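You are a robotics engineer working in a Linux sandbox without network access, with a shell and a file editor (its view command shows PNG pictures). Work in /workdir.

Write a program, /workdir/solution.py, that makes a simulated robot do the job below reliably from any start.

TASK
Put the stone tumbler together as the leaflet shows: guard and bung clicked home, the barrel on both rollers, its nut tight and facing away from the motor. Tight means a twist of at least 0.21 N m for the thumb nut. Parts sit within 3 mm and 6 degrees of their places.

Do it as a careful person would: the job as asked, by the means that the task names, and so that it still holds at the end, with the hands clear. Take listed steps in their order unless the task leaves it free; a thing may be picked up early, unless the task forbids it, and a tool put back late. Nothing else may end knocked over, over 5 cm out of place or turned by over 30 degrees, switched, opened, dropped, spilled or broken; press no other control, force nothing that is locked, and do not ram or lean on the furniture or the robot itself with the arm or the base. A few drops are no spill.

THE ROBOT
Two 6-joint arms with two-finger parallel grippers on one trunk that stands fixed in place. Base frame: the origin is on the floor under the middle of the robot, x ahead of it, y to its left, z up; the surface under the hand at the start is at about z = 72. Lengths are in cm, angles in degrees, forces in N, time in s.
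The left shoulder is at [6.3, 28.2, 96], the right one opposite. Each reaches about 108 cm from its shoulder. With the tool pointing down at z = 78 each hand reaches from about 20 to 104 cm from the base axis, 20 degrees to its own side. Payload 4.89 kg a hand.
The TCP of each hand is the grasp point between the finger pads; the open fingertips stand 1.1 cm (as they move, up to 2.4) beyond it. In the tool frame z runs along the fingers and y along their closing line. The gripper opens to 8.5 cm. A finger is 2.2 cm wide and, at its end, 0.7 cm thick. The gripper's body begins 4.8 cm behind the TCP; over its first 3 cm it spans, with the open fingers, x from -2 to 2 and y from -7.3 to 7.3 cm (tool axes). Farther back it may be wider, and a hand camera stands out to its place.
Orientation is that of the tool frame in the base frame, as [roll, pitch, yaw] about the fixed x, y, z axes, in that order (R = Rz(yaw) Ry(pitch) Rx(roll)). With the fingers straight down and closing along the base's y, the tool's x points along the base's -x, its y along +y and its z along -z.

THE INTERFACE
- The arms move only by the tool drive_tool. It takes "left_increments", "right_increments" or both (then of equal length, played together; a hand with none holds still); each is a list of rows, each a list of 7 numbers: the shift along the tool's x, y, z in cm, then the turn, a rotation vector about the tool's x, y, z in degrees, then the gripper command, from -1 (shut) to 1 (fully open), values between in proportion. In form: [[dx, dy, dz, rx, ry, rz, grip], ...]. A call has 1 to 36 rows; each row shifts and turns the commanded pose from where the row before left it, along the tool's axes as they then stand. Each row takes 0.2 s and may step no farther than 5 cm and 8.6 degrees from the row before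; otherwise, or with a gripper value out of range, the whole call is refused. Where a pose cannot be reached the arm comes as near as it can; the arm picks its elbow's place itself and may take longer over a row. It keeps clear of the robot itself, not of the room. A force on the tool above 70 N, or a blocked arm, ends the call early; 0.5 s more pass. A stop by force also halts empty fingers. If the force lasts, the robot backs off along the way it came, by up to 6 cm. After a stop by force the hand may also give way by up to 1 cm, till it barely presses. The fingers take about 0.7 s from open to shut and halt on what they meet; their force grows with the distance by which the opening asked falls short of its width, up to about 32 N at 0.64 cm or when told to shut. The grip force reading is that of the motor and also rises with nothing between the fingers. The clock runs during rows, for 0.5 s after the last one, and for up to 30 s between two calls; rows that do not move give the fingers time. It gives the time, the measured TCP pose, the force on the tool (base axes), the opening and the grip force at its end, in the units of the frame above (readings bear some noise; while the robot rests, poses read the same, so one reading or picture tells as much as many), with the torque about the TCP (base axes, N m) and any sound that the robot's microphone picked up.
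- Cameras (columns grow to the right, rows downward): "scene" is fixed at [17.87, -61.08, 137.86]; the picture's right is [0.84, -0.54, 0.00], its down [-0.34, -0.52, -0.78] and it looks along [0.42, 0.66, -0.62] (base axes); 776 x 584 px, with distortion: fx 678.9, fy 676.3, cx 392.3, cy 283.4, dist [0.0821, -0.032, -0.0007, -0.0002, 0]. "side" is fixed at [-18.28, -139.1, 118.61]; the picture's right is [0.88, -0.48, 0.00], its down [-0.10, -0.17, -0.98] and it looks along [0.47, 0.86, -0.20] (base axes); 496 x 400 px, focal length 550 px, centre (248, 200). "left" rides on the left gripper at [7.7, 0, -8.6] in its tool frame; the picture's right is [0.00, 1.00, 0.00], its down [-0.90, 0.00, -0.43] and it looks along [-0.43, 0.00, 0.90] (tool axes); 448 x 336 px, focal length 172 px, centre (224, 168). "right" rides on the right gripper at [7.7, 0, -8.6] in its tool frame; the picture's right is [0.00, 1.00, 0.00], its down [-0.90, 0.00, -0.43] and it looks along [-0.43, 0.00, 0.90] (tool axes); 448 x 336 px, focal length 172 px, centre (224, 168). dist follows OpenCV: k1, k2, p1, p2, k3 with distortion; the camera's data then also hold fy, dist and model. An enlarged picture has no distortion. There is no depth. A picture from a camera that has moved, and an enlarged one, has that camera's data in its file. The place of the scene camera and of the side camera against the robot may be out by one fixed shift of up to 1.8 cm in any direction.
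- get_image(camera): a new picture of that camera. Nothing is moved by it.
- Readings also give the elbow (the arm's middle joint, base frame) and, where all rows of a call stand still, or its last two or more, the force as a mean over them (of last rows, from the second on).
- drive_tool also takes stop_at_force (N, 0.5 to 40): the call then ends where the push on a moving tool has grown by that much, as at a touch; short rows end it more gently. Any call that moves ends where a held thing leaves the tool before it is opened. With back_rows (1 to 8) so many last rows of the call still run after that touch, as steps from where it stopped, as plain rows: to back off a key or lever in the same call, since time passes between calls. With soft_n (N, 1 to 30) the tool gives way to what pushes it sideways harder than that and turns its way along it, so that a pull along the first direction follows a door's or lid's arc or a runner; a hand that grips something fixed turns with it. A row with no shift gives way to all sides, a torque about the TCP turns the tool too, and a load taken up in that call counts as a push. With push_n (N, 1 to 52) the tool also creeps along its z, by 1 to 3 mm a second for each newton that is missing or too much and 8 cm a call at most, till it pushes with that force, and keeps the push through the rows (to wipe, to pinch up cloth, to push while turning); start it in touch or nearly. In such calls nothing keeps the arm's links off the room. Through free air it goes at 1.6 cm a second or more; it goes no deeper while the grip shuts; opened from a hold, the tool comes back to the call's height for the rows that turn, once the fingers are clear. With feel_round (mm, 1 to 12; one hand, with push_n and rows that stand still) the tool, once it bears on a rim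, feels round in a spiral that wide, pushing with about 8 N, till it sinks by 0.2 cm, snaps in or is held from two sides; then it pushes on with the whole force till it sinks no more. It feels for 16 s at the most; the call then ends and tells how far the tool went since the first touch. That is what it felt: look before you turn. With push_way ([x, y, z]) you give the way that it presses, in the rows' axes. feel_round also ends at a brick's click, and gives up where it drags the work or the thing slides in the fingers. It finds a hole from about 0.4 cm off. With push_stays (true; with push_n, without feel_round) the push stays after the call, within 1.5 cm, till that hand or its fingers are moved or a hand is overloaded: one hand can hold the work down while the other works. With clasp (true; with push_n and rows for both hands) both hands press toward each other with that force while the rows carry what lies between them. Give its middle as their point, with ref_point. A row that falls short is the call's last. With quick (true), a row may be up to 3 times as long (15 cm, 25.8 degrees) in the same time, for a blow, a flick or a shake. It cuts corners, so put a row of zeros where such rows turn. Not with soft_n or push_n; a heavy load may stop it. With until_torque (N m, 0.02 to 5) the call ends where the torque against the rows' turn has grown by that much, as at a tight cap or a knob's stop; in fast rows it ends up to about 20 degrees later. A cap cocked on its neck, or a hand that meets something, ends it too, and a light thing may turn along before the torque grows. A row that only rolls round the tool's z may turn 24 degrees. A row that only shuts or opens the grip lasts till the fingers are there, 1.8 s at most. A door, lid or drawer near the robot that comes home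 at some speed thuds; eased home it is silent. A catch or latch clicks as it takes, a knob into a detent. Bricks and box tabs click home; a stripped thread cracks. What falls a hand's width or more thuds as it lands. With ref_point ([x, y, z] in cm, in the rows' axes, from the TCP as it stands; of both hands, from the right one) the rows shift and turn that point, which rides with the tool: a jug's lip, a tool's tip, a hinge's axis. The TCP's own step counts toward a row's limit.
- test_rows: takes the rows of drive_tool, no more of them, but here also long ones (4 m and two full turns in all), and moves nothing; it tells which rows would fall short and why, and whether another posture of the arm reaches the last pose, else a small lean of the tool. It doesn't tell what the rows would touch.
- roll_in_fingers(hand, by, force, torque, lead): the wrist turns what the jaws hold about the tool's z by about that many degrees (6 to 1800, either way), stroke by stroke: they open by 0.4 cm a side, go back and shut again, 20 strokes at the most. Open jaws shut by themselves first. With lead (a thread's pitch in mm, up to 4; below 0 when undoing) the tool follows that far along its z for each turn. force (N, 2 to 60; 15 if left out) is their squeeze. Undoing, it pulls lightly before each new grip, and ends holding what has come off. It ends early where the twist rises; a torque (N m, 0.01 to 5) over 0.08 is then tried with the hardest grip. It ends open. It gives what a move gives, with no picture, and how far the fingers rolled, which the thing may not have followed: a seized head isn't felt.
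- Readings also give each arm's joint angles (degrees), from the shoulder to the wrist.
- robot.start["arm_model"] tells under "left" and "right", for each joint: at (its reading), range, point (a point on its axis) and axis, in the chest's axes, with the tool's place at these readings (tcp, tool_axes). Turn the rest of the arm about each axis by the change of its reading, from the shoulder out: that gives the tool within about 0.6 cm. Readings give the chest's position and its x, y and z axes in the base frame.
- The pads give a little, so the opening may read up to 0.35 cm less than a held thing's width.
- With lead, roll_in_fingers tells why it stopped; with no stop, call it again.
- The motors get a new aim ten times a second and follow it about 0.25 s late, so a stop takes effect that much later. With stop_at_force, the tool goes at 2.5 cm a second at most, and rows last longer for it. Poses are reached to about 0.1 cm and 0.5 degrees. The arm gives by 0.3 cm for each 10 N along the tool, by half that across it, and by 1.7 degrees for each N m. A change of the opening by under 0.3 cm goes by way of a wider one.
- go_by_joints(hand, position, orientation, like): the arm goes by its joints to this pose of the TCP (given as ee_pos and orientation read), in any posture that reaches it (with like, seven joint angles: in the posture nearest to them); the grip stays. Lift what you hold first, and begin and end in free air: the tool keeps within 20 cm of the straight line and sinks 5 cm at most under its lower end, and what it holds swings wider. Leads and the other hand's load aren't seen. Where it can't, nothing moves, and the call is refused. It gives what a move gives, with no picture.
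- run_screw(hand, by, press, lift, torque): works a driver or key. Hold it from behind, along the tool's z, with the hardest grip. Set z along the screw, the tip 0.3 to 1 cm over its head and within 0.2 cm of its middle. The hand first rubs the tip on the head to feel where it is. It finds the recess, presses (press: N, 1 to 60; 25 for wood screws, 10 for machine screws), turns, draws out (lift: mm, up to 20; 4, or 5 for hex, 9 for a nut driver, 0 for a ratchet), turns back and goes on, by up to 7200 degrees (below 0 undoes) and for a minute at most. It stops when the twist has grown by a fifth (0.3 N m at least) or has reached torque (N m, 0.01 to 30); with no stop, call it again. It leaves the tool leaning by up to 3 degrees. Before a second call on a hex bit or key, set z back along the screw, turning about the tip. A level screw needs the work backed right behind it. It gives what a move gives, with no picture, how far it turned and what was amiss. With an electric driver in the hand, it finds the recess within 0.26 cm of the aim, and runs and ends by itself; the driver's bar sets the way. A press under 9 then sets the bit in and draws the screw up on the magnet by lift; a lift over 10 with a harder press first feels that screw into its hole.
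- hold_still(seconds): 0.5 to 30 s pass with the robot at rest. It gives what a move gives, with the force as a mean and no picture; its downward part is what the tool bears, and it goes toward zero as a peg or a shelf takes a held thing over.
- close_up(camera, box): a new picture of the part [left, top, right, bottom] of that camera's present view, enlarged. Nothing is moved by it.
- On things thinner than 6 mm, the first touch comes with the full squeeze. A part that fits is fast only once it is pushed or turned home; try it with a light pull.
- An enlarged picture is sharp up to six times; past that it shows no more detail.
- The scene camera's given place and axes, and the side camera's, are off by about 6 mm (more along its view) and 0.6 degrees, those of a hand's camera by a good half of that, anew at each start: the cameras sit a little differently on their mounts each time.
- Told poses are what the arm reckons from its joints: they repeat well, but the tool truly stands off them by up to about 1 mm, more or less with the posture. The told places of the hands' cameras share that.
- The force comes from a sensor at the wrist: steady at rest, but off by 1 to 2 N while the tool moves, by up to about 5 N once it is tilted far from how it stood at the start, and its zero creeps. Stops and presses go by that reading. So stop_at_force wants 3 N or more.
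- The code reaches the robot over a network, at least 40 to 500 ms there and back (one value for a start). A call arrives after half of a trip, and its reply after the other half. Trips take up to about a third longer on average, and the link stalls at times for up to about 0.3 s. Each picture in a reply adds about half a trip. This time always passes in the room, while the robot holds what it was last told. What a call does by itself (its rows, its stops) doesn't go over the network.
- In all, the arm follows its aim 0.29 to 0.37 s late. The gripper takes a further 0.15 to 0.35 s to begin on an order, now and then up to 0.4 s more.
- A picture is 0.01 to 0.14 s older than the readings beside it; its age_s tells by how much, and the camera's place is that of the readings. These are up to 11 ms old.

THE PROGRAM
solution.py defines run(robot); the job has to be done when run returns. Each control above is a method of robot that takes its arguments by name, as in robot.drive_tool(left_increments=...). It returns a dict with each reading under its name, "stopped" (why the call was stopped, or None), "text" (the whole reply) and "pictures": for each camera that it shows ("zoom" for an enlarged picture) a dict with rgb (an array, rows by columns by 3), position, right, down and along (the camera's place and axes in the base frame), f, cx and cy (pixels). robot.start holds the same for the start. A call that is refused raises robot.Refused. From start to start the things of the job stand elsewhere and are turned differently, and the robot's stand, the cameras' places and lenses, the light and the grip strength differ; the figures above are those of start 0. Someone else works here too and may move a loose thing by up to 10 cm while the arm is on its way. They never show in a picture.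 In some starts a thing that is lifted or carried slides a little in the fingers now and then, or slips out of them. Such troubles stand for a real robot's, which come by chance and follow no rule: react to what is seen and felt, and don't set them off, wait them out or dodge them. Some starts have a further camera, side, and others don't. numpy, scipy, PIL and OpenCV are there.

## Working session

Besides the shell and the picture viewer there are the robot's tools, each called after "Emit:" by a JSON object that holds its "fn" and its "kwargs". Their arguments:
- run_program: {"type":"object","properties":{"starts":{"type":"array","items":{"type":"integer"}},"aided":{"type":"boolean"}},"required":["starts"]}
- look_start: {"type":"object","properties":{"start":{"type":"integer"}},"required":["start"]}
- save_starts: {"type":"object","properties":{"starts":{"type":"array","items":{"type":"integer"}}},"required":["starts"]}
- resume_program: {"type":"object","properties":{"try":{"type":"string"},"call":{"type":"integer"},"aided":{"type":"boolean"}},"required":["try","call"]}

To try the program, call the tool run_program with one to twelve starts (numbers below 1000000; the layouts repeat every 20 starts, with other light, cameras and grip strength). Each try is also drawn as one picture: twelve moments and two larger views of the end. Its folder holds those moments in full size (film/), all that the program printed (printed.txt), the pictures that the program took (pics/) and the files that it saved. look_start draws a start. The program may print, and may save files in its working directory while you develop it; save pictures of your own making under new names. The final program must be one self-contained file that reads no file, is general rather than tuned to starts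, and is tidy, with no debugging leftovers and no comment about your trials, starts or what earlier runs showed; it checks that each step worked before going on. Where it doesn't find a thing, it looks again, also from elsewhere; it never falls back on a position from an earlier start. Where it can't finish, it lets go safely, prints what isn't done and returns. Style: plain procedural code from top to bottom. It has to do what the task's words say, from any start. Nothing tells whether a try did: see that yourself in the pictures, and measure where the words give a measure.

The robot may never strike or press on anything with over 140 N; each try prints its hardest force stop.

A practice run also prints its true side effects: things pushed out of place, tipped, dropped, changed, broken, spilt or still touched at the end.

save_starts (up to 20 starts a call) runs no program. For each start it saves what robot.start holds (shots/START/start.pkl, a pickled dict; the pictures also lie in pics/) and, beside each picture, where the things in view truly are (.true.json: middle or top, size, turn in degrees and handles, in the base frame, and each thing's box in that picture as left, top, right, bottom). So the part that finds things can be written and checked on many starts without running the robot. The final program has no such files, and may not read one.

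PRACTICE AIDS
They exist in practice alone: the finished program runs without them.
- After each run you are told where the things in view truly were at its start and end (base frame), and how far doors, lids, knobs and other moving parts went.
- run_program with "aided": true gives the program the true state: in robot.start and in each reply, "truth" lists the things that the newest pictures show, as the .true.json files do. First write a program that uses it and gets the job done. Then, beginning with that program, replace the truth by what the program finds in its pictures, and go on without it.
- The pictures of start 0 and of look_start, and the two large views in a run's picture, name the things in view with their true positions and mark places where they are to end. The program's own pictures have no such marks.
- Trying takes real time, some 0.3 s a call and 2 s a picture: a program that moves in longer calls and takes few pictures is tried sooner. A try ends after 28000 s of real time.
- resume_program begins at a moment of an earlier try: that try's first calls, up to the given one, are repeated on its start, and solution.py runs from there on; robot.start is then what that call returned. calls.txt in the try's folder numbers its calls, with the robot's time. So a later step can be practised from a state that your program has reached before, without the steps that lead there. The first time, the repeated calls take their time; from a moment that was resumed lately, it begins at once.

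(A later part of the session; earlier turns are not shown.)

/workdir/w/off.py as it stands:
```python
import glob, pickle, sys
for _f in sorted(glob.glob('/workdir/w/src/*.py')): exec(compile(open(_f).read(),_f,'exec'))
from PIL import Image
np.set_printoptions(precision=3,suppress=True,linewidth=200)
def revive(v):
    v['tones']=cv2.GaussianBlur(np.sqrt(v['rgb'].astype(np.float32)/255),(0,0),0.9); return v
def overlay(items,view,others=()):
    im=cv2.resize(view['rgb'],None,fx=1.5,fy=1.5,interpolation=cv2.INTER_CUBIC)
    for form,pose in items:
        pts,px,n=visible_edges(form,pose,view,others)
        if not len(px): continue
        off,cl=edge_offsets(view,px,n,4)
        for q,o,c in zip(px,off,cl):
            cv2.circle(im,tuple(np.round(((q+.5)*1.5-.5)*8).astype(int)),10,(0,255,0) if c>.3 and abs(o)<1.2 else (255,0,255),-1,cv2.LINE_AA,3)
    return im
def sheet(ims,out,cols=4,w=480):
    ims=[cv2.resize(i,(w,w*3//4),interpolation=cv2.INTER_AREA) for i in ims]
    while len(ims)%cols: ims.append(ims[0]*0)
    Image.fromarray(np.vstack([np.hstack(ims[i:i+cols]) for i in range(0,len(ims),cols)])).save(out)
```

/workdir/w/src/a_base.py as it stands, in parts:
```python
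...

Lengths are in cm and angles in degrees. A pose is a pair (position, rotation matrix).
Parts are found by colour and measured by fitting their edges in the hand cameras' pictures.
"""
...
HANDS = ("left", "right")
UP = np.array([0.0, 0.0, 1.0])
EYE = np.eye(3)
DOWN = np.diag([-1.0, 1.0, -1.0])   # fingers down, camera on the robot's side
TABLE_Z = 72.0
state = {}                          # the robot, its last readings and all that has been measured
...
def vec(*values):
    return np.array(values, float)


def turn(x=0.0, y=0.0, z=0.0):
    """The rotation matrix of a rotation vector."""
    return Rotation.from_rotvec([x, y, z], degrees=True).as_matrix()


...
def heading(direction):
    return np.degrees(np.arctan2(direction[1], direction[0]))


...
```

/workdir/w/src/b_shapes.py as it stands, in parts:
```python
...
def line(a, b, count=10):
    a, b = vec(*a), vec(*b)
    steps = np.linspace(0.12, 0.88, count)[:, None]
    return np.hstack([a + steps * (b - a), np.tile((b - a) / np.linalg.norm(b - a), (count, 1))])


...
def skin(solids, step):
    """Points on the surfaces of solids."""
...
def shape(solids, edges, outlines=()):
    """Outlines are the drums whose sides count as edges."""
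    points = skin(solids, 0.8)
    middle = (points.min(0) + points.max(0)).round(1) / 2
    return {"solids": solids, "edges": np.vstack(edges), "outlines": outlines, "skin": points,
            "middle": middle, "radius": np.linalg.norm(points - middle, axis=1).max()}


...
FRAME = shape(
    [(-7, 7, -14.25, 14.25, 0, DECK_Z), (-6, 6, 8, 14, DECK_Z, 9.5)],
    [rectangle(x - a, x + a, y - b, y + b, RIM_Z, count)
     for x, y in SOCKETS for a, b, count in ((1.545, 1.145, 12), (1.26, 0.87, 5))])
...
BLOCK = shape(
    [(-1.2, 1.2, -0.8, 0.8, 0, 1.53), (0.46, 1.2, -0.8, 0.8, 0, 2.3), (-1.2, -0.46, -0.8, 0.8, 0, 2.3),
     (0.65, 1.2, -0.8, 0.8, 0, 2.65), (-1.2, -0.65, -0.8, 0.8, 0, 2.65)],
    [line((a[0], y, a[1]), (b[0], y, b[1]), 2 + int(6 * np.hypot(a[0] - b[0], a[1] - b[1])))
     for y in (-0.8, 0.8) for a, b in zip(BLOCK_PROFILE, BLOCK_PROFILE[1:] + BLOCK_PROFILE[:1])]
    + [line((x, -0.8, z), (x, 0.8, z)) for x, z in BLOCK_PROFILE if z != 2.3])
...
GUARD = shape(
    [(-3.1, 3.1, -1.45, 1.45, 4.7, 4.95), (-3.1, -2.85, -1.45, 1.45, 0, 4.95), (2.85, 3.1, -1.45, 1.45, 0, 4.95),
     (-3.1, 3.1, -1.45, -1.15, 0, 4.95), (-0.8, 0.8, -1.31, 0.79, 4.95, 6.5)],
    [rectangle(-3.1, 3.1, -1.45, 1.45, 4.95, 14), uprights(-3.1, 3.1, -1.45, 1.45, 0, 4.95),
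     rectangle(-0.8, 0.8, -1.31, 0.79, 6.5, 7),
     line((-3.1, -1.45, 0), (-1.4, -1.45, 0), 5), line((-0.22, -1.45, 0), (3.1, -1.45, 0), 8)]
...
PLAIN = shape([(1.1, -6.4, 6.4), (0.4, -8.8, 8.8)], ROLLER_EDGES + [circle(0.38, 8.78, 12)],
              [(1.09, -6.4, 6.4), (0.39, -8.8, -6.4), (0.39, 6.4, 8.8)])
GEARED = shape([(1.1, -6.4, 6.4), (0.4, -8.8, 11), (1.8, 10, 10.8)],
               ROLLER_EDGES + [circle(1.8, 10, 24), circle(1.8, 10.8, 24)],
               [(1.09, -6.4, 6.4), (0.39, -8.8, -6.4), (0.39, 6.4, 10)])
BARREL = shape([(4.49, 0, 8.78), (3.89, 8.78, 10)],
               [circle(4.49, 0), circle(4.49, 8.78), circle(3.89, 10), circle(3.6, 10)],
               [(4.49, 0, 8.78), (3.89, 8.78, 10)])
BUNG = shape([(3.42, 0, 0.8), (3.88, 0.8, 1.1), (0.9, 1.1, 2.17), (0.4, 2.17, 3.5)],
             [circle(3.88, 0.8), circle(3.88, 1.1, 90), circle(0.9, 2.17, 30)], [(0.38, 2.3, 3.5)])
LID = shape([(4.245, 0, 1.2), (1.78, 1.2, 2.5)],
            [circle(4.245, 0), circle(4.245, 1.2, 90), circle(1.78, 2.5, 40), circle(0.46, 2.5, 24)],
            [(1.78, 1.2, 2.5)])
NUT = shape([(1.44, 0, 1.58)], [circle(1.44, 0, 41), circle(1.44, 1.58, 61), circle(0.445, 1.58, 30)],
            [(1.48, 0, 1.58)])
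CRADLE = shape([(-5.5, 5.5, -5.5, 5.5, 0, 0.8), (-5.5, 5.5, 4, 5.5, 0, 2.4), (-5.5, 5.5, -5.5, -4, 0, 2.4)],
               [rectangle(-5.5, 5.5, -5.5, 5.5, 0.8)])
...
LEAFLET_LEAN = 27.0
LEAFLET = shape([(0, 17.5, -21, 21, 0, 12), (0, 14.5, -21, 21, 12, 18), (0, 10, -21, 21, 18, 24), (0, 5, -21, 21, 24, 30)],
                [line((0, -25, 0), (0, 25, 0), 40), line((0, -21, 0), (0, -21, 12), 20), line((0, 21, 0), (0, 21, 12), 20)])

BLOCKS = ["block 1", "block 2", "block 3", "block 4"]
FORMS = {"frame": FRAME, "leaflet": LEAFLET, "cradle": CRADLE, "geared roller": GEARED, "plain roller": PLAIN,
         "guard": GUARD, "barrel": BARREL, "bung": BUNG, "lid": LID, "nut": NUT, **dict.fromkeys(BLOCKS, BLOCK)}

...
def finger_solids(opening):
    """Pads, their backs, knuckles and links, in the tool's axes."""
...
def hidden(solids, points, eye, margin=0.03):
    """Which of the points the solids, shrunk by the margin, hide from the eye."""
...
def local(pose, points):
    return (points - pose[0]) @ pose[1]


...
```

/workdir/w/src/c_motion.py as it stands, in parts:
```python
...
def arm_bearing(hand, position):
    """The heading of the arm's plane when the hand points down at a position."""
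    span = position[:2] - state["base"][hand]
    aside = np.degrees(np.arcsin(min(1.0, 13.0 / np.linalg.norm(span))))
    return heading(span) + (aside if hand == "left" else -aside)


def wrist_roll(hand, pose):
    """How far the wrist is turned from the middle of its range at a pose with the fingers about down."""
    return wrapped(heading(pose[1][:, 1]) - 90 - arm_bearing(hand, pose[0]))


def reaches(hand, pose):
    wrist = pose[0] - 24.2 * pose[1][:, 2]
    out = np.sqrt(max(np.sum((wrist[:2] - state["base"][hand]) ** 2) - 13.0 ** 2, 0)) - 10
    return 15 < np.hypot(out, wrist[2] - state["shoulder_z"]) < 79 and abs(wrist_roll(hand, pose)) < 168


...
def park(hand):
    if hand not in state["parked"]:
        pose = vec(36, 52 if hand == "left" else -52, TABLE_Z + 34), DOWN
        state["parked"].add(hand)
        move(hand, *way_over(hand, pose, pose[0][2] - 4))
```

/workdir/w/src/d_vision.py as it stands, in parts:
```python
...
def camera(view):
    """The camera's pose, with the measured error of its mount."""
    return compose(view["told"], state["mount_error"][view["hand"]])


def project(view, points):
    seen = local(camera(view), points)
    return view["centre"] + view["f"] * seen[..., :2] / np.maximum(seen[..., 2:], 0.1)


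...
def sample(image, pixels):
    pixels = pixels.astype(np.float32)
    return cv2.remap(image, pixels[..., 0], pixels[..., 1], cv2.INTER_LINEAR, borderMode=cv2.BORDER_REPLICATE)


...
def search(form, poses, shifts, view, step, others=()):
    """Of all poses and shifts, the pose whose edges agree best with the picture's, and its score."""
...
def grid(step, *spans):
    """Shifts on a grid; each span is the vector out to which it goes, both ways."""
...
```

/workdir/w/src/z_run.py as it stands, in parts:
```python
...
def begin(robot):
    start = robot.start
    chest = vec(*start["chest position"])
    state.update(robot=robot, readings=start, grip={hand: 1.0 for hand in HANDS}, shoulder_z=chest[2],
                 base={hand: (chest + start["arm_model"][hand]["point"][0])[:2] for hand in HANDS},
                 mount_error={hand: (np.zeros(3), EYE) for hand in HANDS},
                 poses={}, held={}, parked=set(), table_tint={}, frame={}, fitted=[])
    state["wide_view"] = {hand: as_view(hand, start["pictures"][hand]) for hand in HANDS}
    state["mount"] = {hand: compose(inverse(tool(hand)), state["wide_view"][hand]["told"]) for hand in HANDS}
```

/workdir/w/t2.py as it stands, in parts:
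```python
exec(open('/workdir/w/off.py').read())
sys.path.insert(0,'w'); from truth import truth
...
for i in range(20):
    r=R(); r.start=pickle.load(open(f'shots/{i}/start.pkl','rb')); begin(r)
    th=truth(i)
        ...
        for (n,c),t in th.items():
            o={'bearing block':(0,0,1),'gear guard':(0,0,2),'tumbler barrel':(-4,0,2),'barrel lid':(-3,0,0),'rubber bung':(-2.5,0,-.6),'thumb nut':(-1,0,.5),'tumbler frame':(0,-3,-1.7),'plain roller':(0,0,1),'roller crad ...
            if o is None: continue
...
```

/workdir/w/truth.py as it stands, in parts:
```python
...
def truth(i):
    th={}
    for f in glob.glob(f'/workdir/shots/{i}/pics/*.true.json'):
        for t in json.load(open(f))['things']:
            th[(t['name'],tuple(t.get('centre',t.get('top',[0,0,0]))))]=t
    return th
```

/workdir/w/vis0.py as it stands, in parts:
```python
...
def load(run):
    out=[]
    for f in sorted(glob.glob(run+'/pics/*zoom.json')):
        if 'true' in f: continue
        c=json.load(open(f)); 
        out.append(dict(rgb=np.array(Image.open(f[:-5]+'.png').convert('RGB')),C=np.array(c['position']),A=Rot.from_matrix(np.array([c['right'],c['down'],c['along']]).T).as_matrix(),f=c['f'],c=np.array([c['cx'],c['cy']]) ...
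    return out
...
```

View /workdir/w/m1.png

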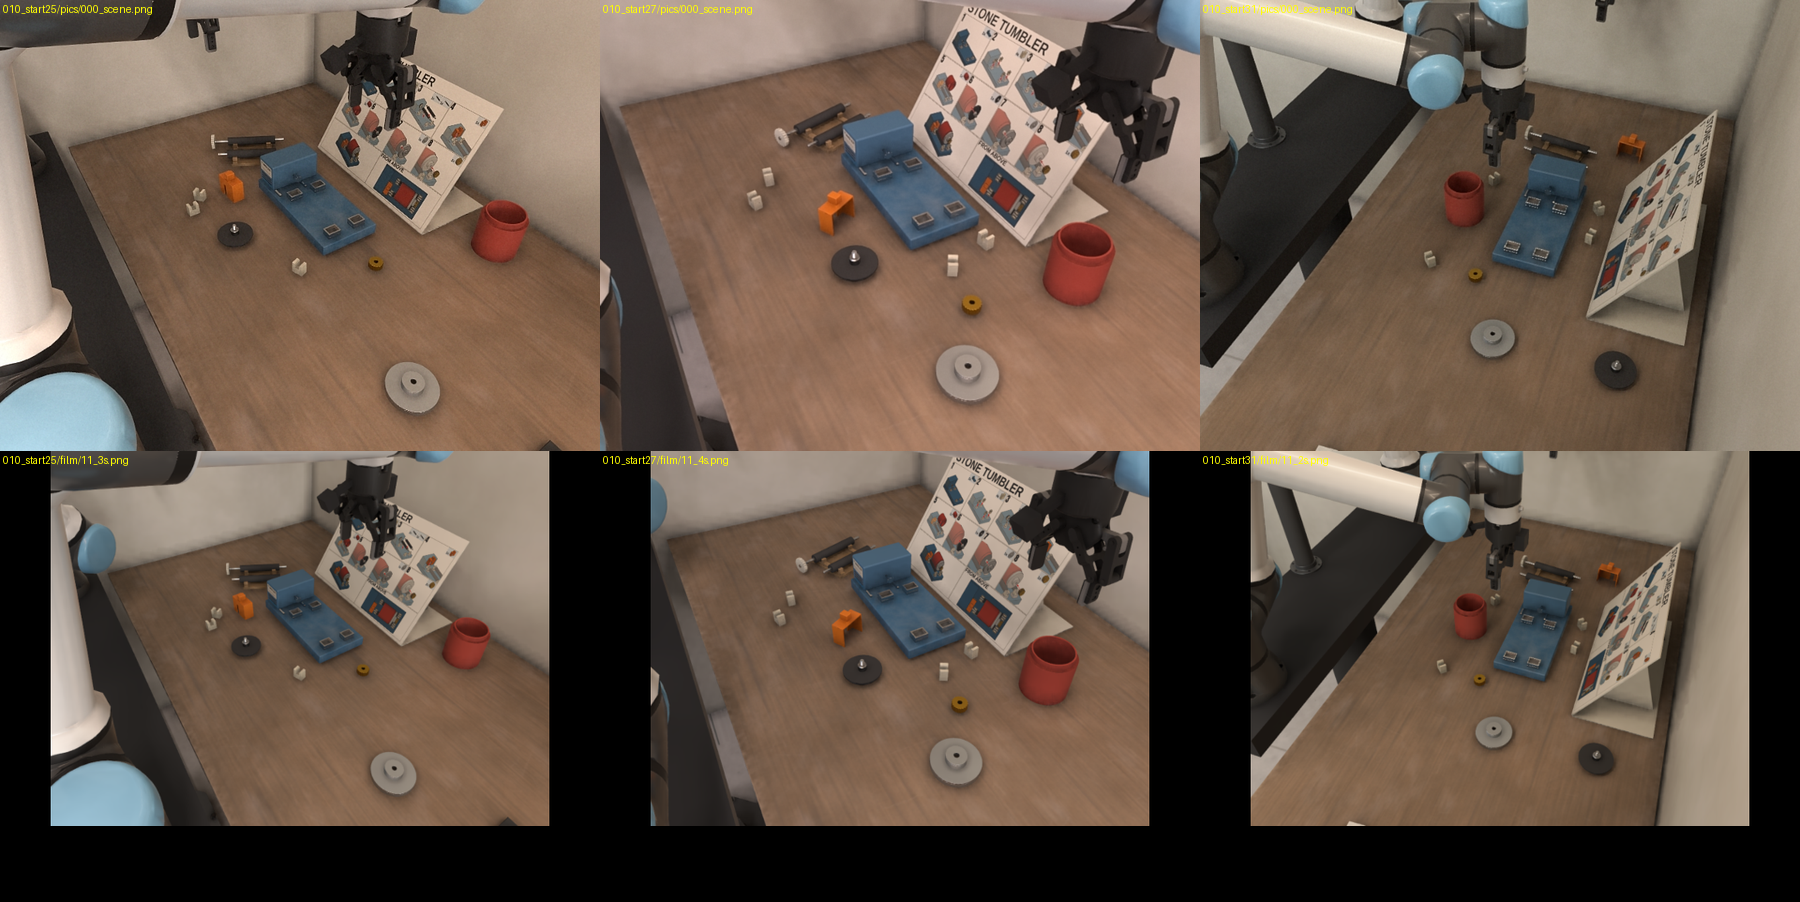

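```bash
cd /workdir; python - <<'E'
exec(open('/workdir/w/off.py').read())
sys.path.insert(0,'w'); from truth import truth
ims=[]
for i in range(20):
    s=pickle.load(open(f'shots/{i}/start.pkl','rb')); p=s['pictures']['scene']
    th=truth(i); f=[c for (n,c) in th if n=='tumbler frame']
    f=f[0] if f else (71.5,6.3,0)
    xs=np.arange(f[0]+50,f[0]-50,-.35); ys=np.arange(f[1]+80,f[1]+15,-.35)
    G=np.dstack([*np.meshgrid(xs,ys,indexing='ij'),np.full((len(xs),len(ys)),72.)])
    R=np.array([p['right'],p['down'],p['along']]); c=(G-np.array(p['position']))@R.T
    K=np.array([[p['f'],0,p['cx']],[0,p.get('fy',p['f']),p['cy']],[0,0,1]])
    u,_=cv2.projectPoints(c.reshape(-1,3),np.zeros(3),np.zeros(3),K,np.array(p.get('dist',[0]*5),float))
    u=u.reshape(len(xs),len(ys),2).astype(np.float32)
    im=cv2.remap(p['rgb'],u[...,0],u[...,1],cv2.INTER_LINEAR)
    for d in (50,60,70): cv2.line(im,(int((80-d)/.35),0),(int((80-d)/.35),300),(0,255,0) if d==60 else (0,120,0),1)
    for d in (30,40): cv2.line(im,(0,int((50-d)/.35)),(300,int((50-d)/.35)),(0,255,255),1)
    cv2.putText(im,f'{i} {f[0]:.0f},{f[1]:.0f}',(90,280),0,.5,(255,255,0),1)
    ims.append(im[:285,:185])
Image.fromarray(np.vstack([np.hstack(ims[i:i+10]) for i in (0,10)])).save('w/m1.png')
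print(s['arm_model']['left'])
E
```

```text
{'at': [5.12, 1.78, 0.0, 97.96, 99.71, 89.98, 5.05], 'range': [[-170.0, 170.0], [-95.0, 112.0], [0.0, 0.0], [2.0, 164.0], [-66.0, 273.0], [-170.0, 170.0], [-175.0, 175.0]], 'point': [[6.0, 42.0, 0.0], [4.77, 28.25, 0.0], [4.77, 28.25, 0.0], [7.25, 41.19, 42.48], [45.73, 37.74, 35.85], [44.6, 25.09, 35.85], [54.55, 24.2, 25.84]], 'axis': [[0.0, 0.0, -1.0], [0.0892, 0.996, 0.0], [0.0, 0.0, 0.0], [0.0892, 0.996, 0.0], [-0.0892, -0.996, 0.0], [0.996, -0.0892, -0.0005], [0.0005, 0.0002, 1.0]], 'slides': [False, False, False, False, False, False, False], 'tcp': [54.55, 24.19, 11.64], 'tool_axes': [[-1.0, 0.0012, 0.0005], [0.0012, 1.0, -0.0003], [-0.0005, -0.0002, -1.0]]}
```

View /workdir/w/m1.png

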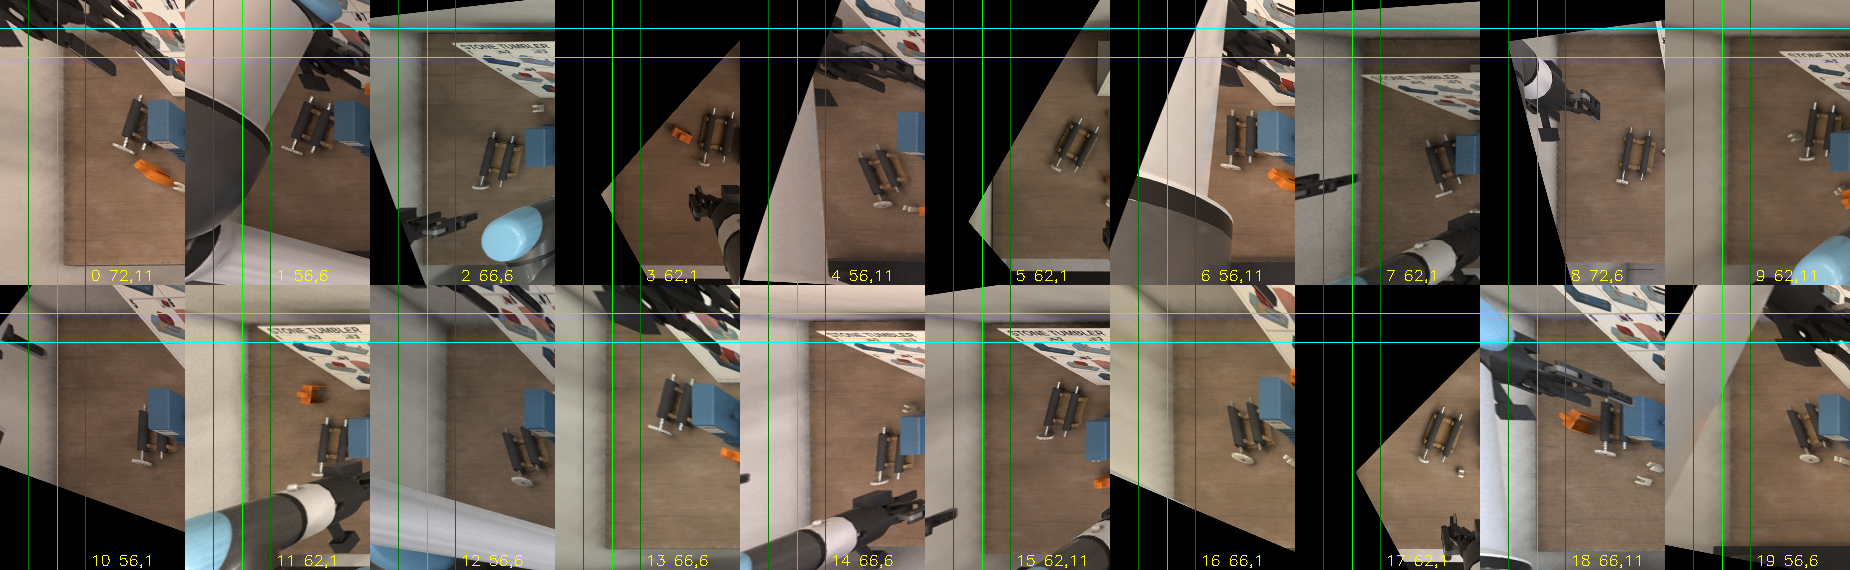

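```bash
cd /workdir
python - <<'E'
p='/workdir/w/src/b_shapes.py'; s=open(p).read()
s=s.replace('''BLOCKS = ["block 1"''','''# The walls' axes: from the far left corner of the table.
WALLS = shape([(0, 5, -120, 0, 0, 50), (-80, 0, 0, 5, 0, 50)], [line((0, 0, 0), (0, -120, 0))])

BLOCKS = ["block 1"''')
s=s.replace('''FORMS = {"frame": FRAME, "leaflet": LEAFLET, "cradle": CRADLE, "geared roller": GEARED, "plain roller": PLAIN,
         "guard": GUARD, "barrel": BARREL, "bung": BUNG, "lid": LID, "nut": NUT, **dict.fromkeys(BLOCKS, BLOCK)}''',
'''ROLLERS = ["geared roller", "plain roller"]
FORMS = {"walls": WALLS, "leaflet": LEAFLET, "frame": FRAME, "cradle": CRADLE, "barrel": BARREL, "guard": GUARD,
         "lid": LID, "bung": BUNG, "geared roller": GEARED, "plain roller": PLAIN, "nut": NUT,
         **dict.fromkeys(BLOCKS, BLOCK)}
PARTS = list(FORMS)[4:]''')
s=s.replace('''    points = skin(solids, 0.8)
''','''    points = skin(solids, max(0.8, np.abs(np.concatenate(solids)).max() / 12))
''')
open(p,'w').write(s)
p='/workdir/w/src/c_motion.py'; s=open(p).read()
s=s.replace('''    return 15 < np.hypot(out, wrist[2] - state["shoulder_z"]) < 79 and abs(wrist_roll(hand, pose)) < 168
''','''    forearm_y = state["base"][hand][1] + out * np.sin(np.radians(arm_bearing(hand, wrist)))
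    return (15 < np.hypot(out, wrist[2] - state["shoulder_z"]) < 79 and abs(wrist_roll(hand, pose)) < 168
            and forearm_y + 6 < state["poses"]["walls"][0][1])
''')
s=s.replace('''pose = vec(36, 52 if hand == "left" else -52, TABLE_Z + 34), DOWN''','''pose = vec(34, 35 if hand == "left" else -50, TABLE_Z + 34), DOWN''')
open(p,'w').write(s)
E
cat > w/src/e_finding.py <<'E'


# ---------------------------------------------------------------- finding things

# A colour is given against the table's, as bounds on the logarithms of red over green, green over blue and green.
WOOD = (-0.06, 0.15), (-0.06, 0.25), (-1.2, 0.6)
DARK = (-0.3, -0.07), (-0.3, -0.07), (-2, -0.3)
# Each thing's colour, with the height and the radius of the patch that has it.
PATCHES = {"frame": (((-2, -0.28), (-2, -0.2), (-2, 2)), 3.0, 6.5),
           "barrel": (((0.28, 2), (-0.4, 0.22), (-3, 1)), 5.0, 4.0),
           "guard": (((0.15, 2), (0.26, 2), (-2, 2)), 3.5, 2.0),
           "lid": (((-0.3, -0.08), (-0.3, -0.08), (0.2, 2)), 1.2, 3.8),
           "nut": (((-0.15, 0.3), (0.3, 2), (-1, 2)), 1.2, 1.3),
           "bung": (DARK, 1.0, 3.4),
           **dict.fromkeys(ROLLERS, (DARK, 2.5, 1.0)),
           **dict.fromkeys(BLOCKS, (((-0.24, -0.055), (-0.16, 0.08), (-0.4, 2)), 1.6, 1.1))}
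CELL = 0.4
GROUND = np.dstack(np.meshgrid(np.arange(18, 116, CELL), np.arange(-60, 76, CELL), TABLE_Z, indexing="ij"))


def tints(view):
    logs = np.log(cv2.GaussianBlur(view["rgb"].astype(np.float32), (0, 0), 1.0) + 4)
    return np.dstack([logs[..., 0] - logs[..., 1], logs[..., 1] - logs[..., 2], logs[..., 1]])


def coloured(view, bounds):
    """Marks the pixels whose colour lies within the bounds."""
    low, high = np.array(bounds).T + state["table_tint"][view["hand"]]
    found = tints(view)
    return ((found > low) & (found < high)).all(2).astype(np.float32)


def screens(*but):
    """All known things, as what may hide something."""
    return [(FORMS[name]["solids"], pose) for name, pose in state["poses"].items() if name not in but]


def colour_map(bounds, height, views, others=()):
    """For each cell of the ground, the share of the views that show the colour there, unhidden by the others."""
    ground = GROUND + height * UP
    votes, looks = np.zeros((2, *ground.shape[:2]), np.float32)
    for view in views:
        pixels, eye = project(view, ground), camera(view)[0]
        shown = ((pixels > 0) & (pixels < vec(*view["rgb"].shape[1::-1]) - 1)).all(2)
        shown[shown] = ~hidden(finger_solids(view["opening"]), local(view["tool"], ground[shown]),
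                               local(view["tool"], eye), -0.3)
        suits = shown & (sample(coloured(view, bounds), pixels) > 0.5)
        for solids, where in others:
            suits[suits] = ~hidden(solids, local(where, ground[suits]), local(where, eye), -0.3)
        weight = shown / np.sum((ground - eye) ** 2, 2) ** 3
        votes, looks = votes + suits * weight, looks + weight
    return (votes / np.maximum(looks, 1e-20)).astype(np.float32)


def likely_places(name, views):
    """The places whose colour suits a thing and that no other known thing explains, the best first."""
    bounds, height, radius = PATCHES[name]
    disc = cv2.getStructuringElement(cv2.MORPH_ELLIPSE, (2 * round(radius / CELL) + 1,) * 2).astype(np.float32)
    scores = cv2.filter2D(colour_map(bounds, height, views, screens(name, "cradle")), -1, disc / disc.sum())
    if name in ROLLERS:
        scores = scores * cv2.GaussianBlur(scores, (0, 0), 4 / CELL) * 4
    scores = cv2.GaussianBlur(scores, (0, 0), 1.5)
    places = []
    while scores.max() > 0.2 and len(places) < 6:
        places.append(GROUND[np.unravel_index(scores.argmax(), scores.shape)])
        scores[np.linalg.norm(GROUND - places[-1], axis=2) < max(3.0, 1.8 * radius)] = 0
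    return places


def find_walls(views):
    """The walls stand where the table's colour ends, ahead and to the left."""
    wood = colour_map(WOOD, 0, views)
    xs, ys = GROUND[:, 0, 0], GROUND[0, :, 1]
    ahead = wood[:, (ys > -50) & (ys < 50)].mean(1) > 0.25
    aside = wood[(xs > 40) & (xs < 80)].mean(0) > 0.5
    state["poses"]["walls"] = vec(xs[ahead].max(), ys[aside].max(), TABLE_Z), EYE


def find_leaflet(views):
    """The leaflet stands behind the frame; its front edge and sides are where the table's colour ends."""
    guess = state["poses"]["frame"][0] + vec(16, 0, 0)
    view = min(views, key=lambda view: np.linalg.norm(project(view, guess) - vec(*view["rgb"].shape[1::-1]) / 2))
    wood = cv2.GaussianBlur(cv2.morphologyEx(coloured(view, WOOD), cv2.MORPH_OPEN, np.ones((5, 5))), (0, 0), 1.0)
    poses = [(guess, turn(z=angle) @ turn(y=LEAFLET_LEAN)) for angle in range(-8, 9)]
    pose, score = search(LEAFLET, poses, grid(0.4, vec(8, 0, 0), vec(0, 18, 0)), dict(view, tones=np.dstack([wood] * 3)), 0.4)
    print("leaflet", np.round(pose[0], 1), heading(pose[1][:, 1]) - 90, score)
    if score > 0.25:
        state["poses"]["leaflet"] = pose
E
cat > w/t3.py <<'E'
exec(open('/workdir/w/off.py').read())
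import time
for run_ in sys.argv[1:]:
    D=pickle.load(open(run_+'/data.pkl','rb')); V=[revive(v) for v in D['survey']]
    state.update(mount_error={h:(np.zeros(3),EYE) for h in HANDS},poses={},table_tint={})
    for h in HANDS: state['table_tint'][h]=np.median(np.vstack([tints(v).reshape(-1,3)[::7] for v in V if v['hand']==h]),0)
    t0=time.time(); find_walls(V); print(run_,'walls',state['poses']['walls'][0],time.time()-t0)
    T={}
    for t in D['truth']: T.setdefault(t['name'],[]).append(t)
    print('frame',likely_places('frame',V),T['tumbler frame'][0]['centre'])
    state['poses']['frame']=vec(*T['tumbler frame'][0]['centre'][:2],72),EYE
    find_leaflet(V); print([(t['centre'],t['yaw']) for t in T.get('leaflet',[])])
    names={'barrel':'tumbler barrel','guard':'gear guard','lid':'barrel lid','bung':'rubber bung','nut':'thumb nut','geared roller':'geared roller','block 1':'bearing block'}
    for n in ('barrel','guard','lid','bung','geared roller','nut','block 1'):
        t0=time.time(); P=likely_places(n,V)
        print(n,[tuple(p[:2].round(1).tolist()) for p in P],[t['centre'][:2] for t in T[names[n]]],round(time.time()-t0,1))
        t=T[names[n]][0]
        if n=='geared roller':
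            for m in ROLLERS:
                t=T[m][0]; R=turn(z=t['yaw']+90)@turn(y=-90); state['poses'][m]=vec(*t['centre'])-R@FORMS[m]['middle'],R
        else: state['poses'][n]=vec(*t['centre'][:2],72),turn(z=t['yaw']+90)
E
python w/t3.py runs/010_start20 runs/010_start32 runs/010_start38
```

```text
runs/010_start20 walls [104.4  68.8  72. ] 0.2638852596282959
frame [array([71.2,  7.2, 72. ]), array([72. , 20.4, 72. ]), array([91.6, -0. , 72. ]), array([67.6, -4. , 72. ]), array([61.6, 14. , 72. ])] [71.5, 11.3, 76.7]
leaflet [87.9  8.9 72. ] 0.0 0.9287468756171524
[]
barrel [(78.8, -17.6), (85.6, -15.2), (79.2, -10.4), (82.8, -23.6), (88.8, -2.4), (72.0, -15.2)] [[79.0, -17.7]] 0.2
guard [(59.2, 33.2), (56.8, 30.4), (61.6, 36.0)] [[59.8, 33.3]] 0.2
lid [(24.0, -54.0), (24.0, -46.8), (24.0, -39.6), (23.6, 36.0), (24.8, -32.8), (22.4, 42.8)] [[59.5, -23.5]] 0.3
bung [(21.6, 0.4), (60.8, -9.2), (18.0, 5.6), (27.6, -1.2), (26.0, 4.8), (24.0, 22.0)] [[61.1, -9.3]] 0.3
geared roller [(20.4, 2.0), (23.2, 0.8), (20.8, -1.2), (22.8, 4.0), (24.4, -2.0), (20.0, 5.2)] [[77.1, 41.1]] 0.3
nut [(58.0, -35.6)] [[58.1, -36.3]] 0.3
block 1 [(22.4, 50.8), (22.4, 54.0), (24.4, 56.4), (25.2, 52.0), (84.4, -60.0), (88.4, -60.0)] [[51.6, 6.8], [83.1, 5.1], [55.6, 26.2], [60.8, -1.8]] 0.3
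runs/010_start32 walls [94.4 63.2 72. ] 0.2480008602142334
frame [array([56.4,  1.2, 72. ]), array([56.8, 14.8, 72. ]), array([76.8, -5.6, 72. ]), array([ 52.8, -10. ,  72. ]), array([46.8,  8. , 72. ])] [56.5, 6.3, 76.7]
leaflet [73.3  3.1 72. ] 0.0 0.8500469114987338
[([82.9, 4.0, 85.3], -90.0)]
barrel [(48.0, -31.6)] [[47.9, -31.7]] 0.2
guard [(42.0, 2.4), (38.4, 3.2)] [[41.2, 3.5]] 0.2
lid [(35.2, -10.4), (39.2, -60.0)] [[35.4, -9.8]] 0.3
bung [(50.8, -18.4), (54.4, -60.0), (52.4, 29.6), (45.6, 34.0), (46.4, 27.6), (51.6, 36.0)] [[50.7, -17.9]] 0.3
geared roller [(48.8, -18.0), (52.4, -18.8), (51.2, -16.0), (50.0, -20.8), (49.2, 28.4), (47.2, 34.4)] [[46.7, 35.2]] 0.3
nut [(76.0, -26.4)] [[75.8, -26.1]] 0.2
block 1 [(39.2, -60.0), (95.6, -60.0), (39.2, -56.8), (27.6, 12.8), (68.8, 20.0), (68.4, 10.8)] [[68.4, 11.7], [68.8, 20.8], [27.7, 13.8], [71.6, -20.3]] 0.3
runs/010_start38 walls [104.4  68.8  72. ] 0.2478194236755371
frame [array([66.4,  7.2, 72. ]), array([67.2, 20.4, 72. ]), array([86.8, -3.6, 72. ]), array([62.8, -4. , 72. ]), array([56.8, 14. , 72. ])] [66.5, 11.3, 76.7]
leaflet [82.5  5.3 72. ] 1.0 0.8836207158194848
[([92.4, 5.0, 85.3], -89.0)]
barrel [(88.4, -24.8), (95.6, -25.2), (81.6, -22.4), (82.8, -29.6), (90.8, -31.6), (92.0, -18.4)] [[87.4, -24.8]] 0.2
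guard [(67.6, 49.6), (70.0, 46.8), (64.0, 50.0)] [[67.8, 48.9]] 0.2
lid [(21.6, -53.2), (21.6, -46.0), (21.6, -38.8), (68.8, -31.2), (22.4, -60.0), (18.0, -32.8)] [[68.2, -31.3]] 0.3
bung [(18.0, 0.8), (48.0, 13.6), (22.0, 54.0), (22.4, -3.6), (21.6, 6.0), (18.0, -24.8)] [[48.3, 13.3]] 0.3
geared roller [(19.6, 0.8), (19.6, 4.0), (19.6, -2.4), (22.4, 2.8), (22.8, -2.4), (21.6, 53.2)] [[66.8, 41.1]] 0.2
nut [(40.8, 4.8)] [[40.7, 4.6]] 0.2
block 1 [(87.2, -60.0), (90.4, -60.0), (80.4, -60.0), (84.0, -60.0), (93.6, -60.0), (49.6, -54.0)] [[48.5, 30.3], [57.6, -8.6], [47.7, 5.6], [53.2, 26.2]] 0.3
```

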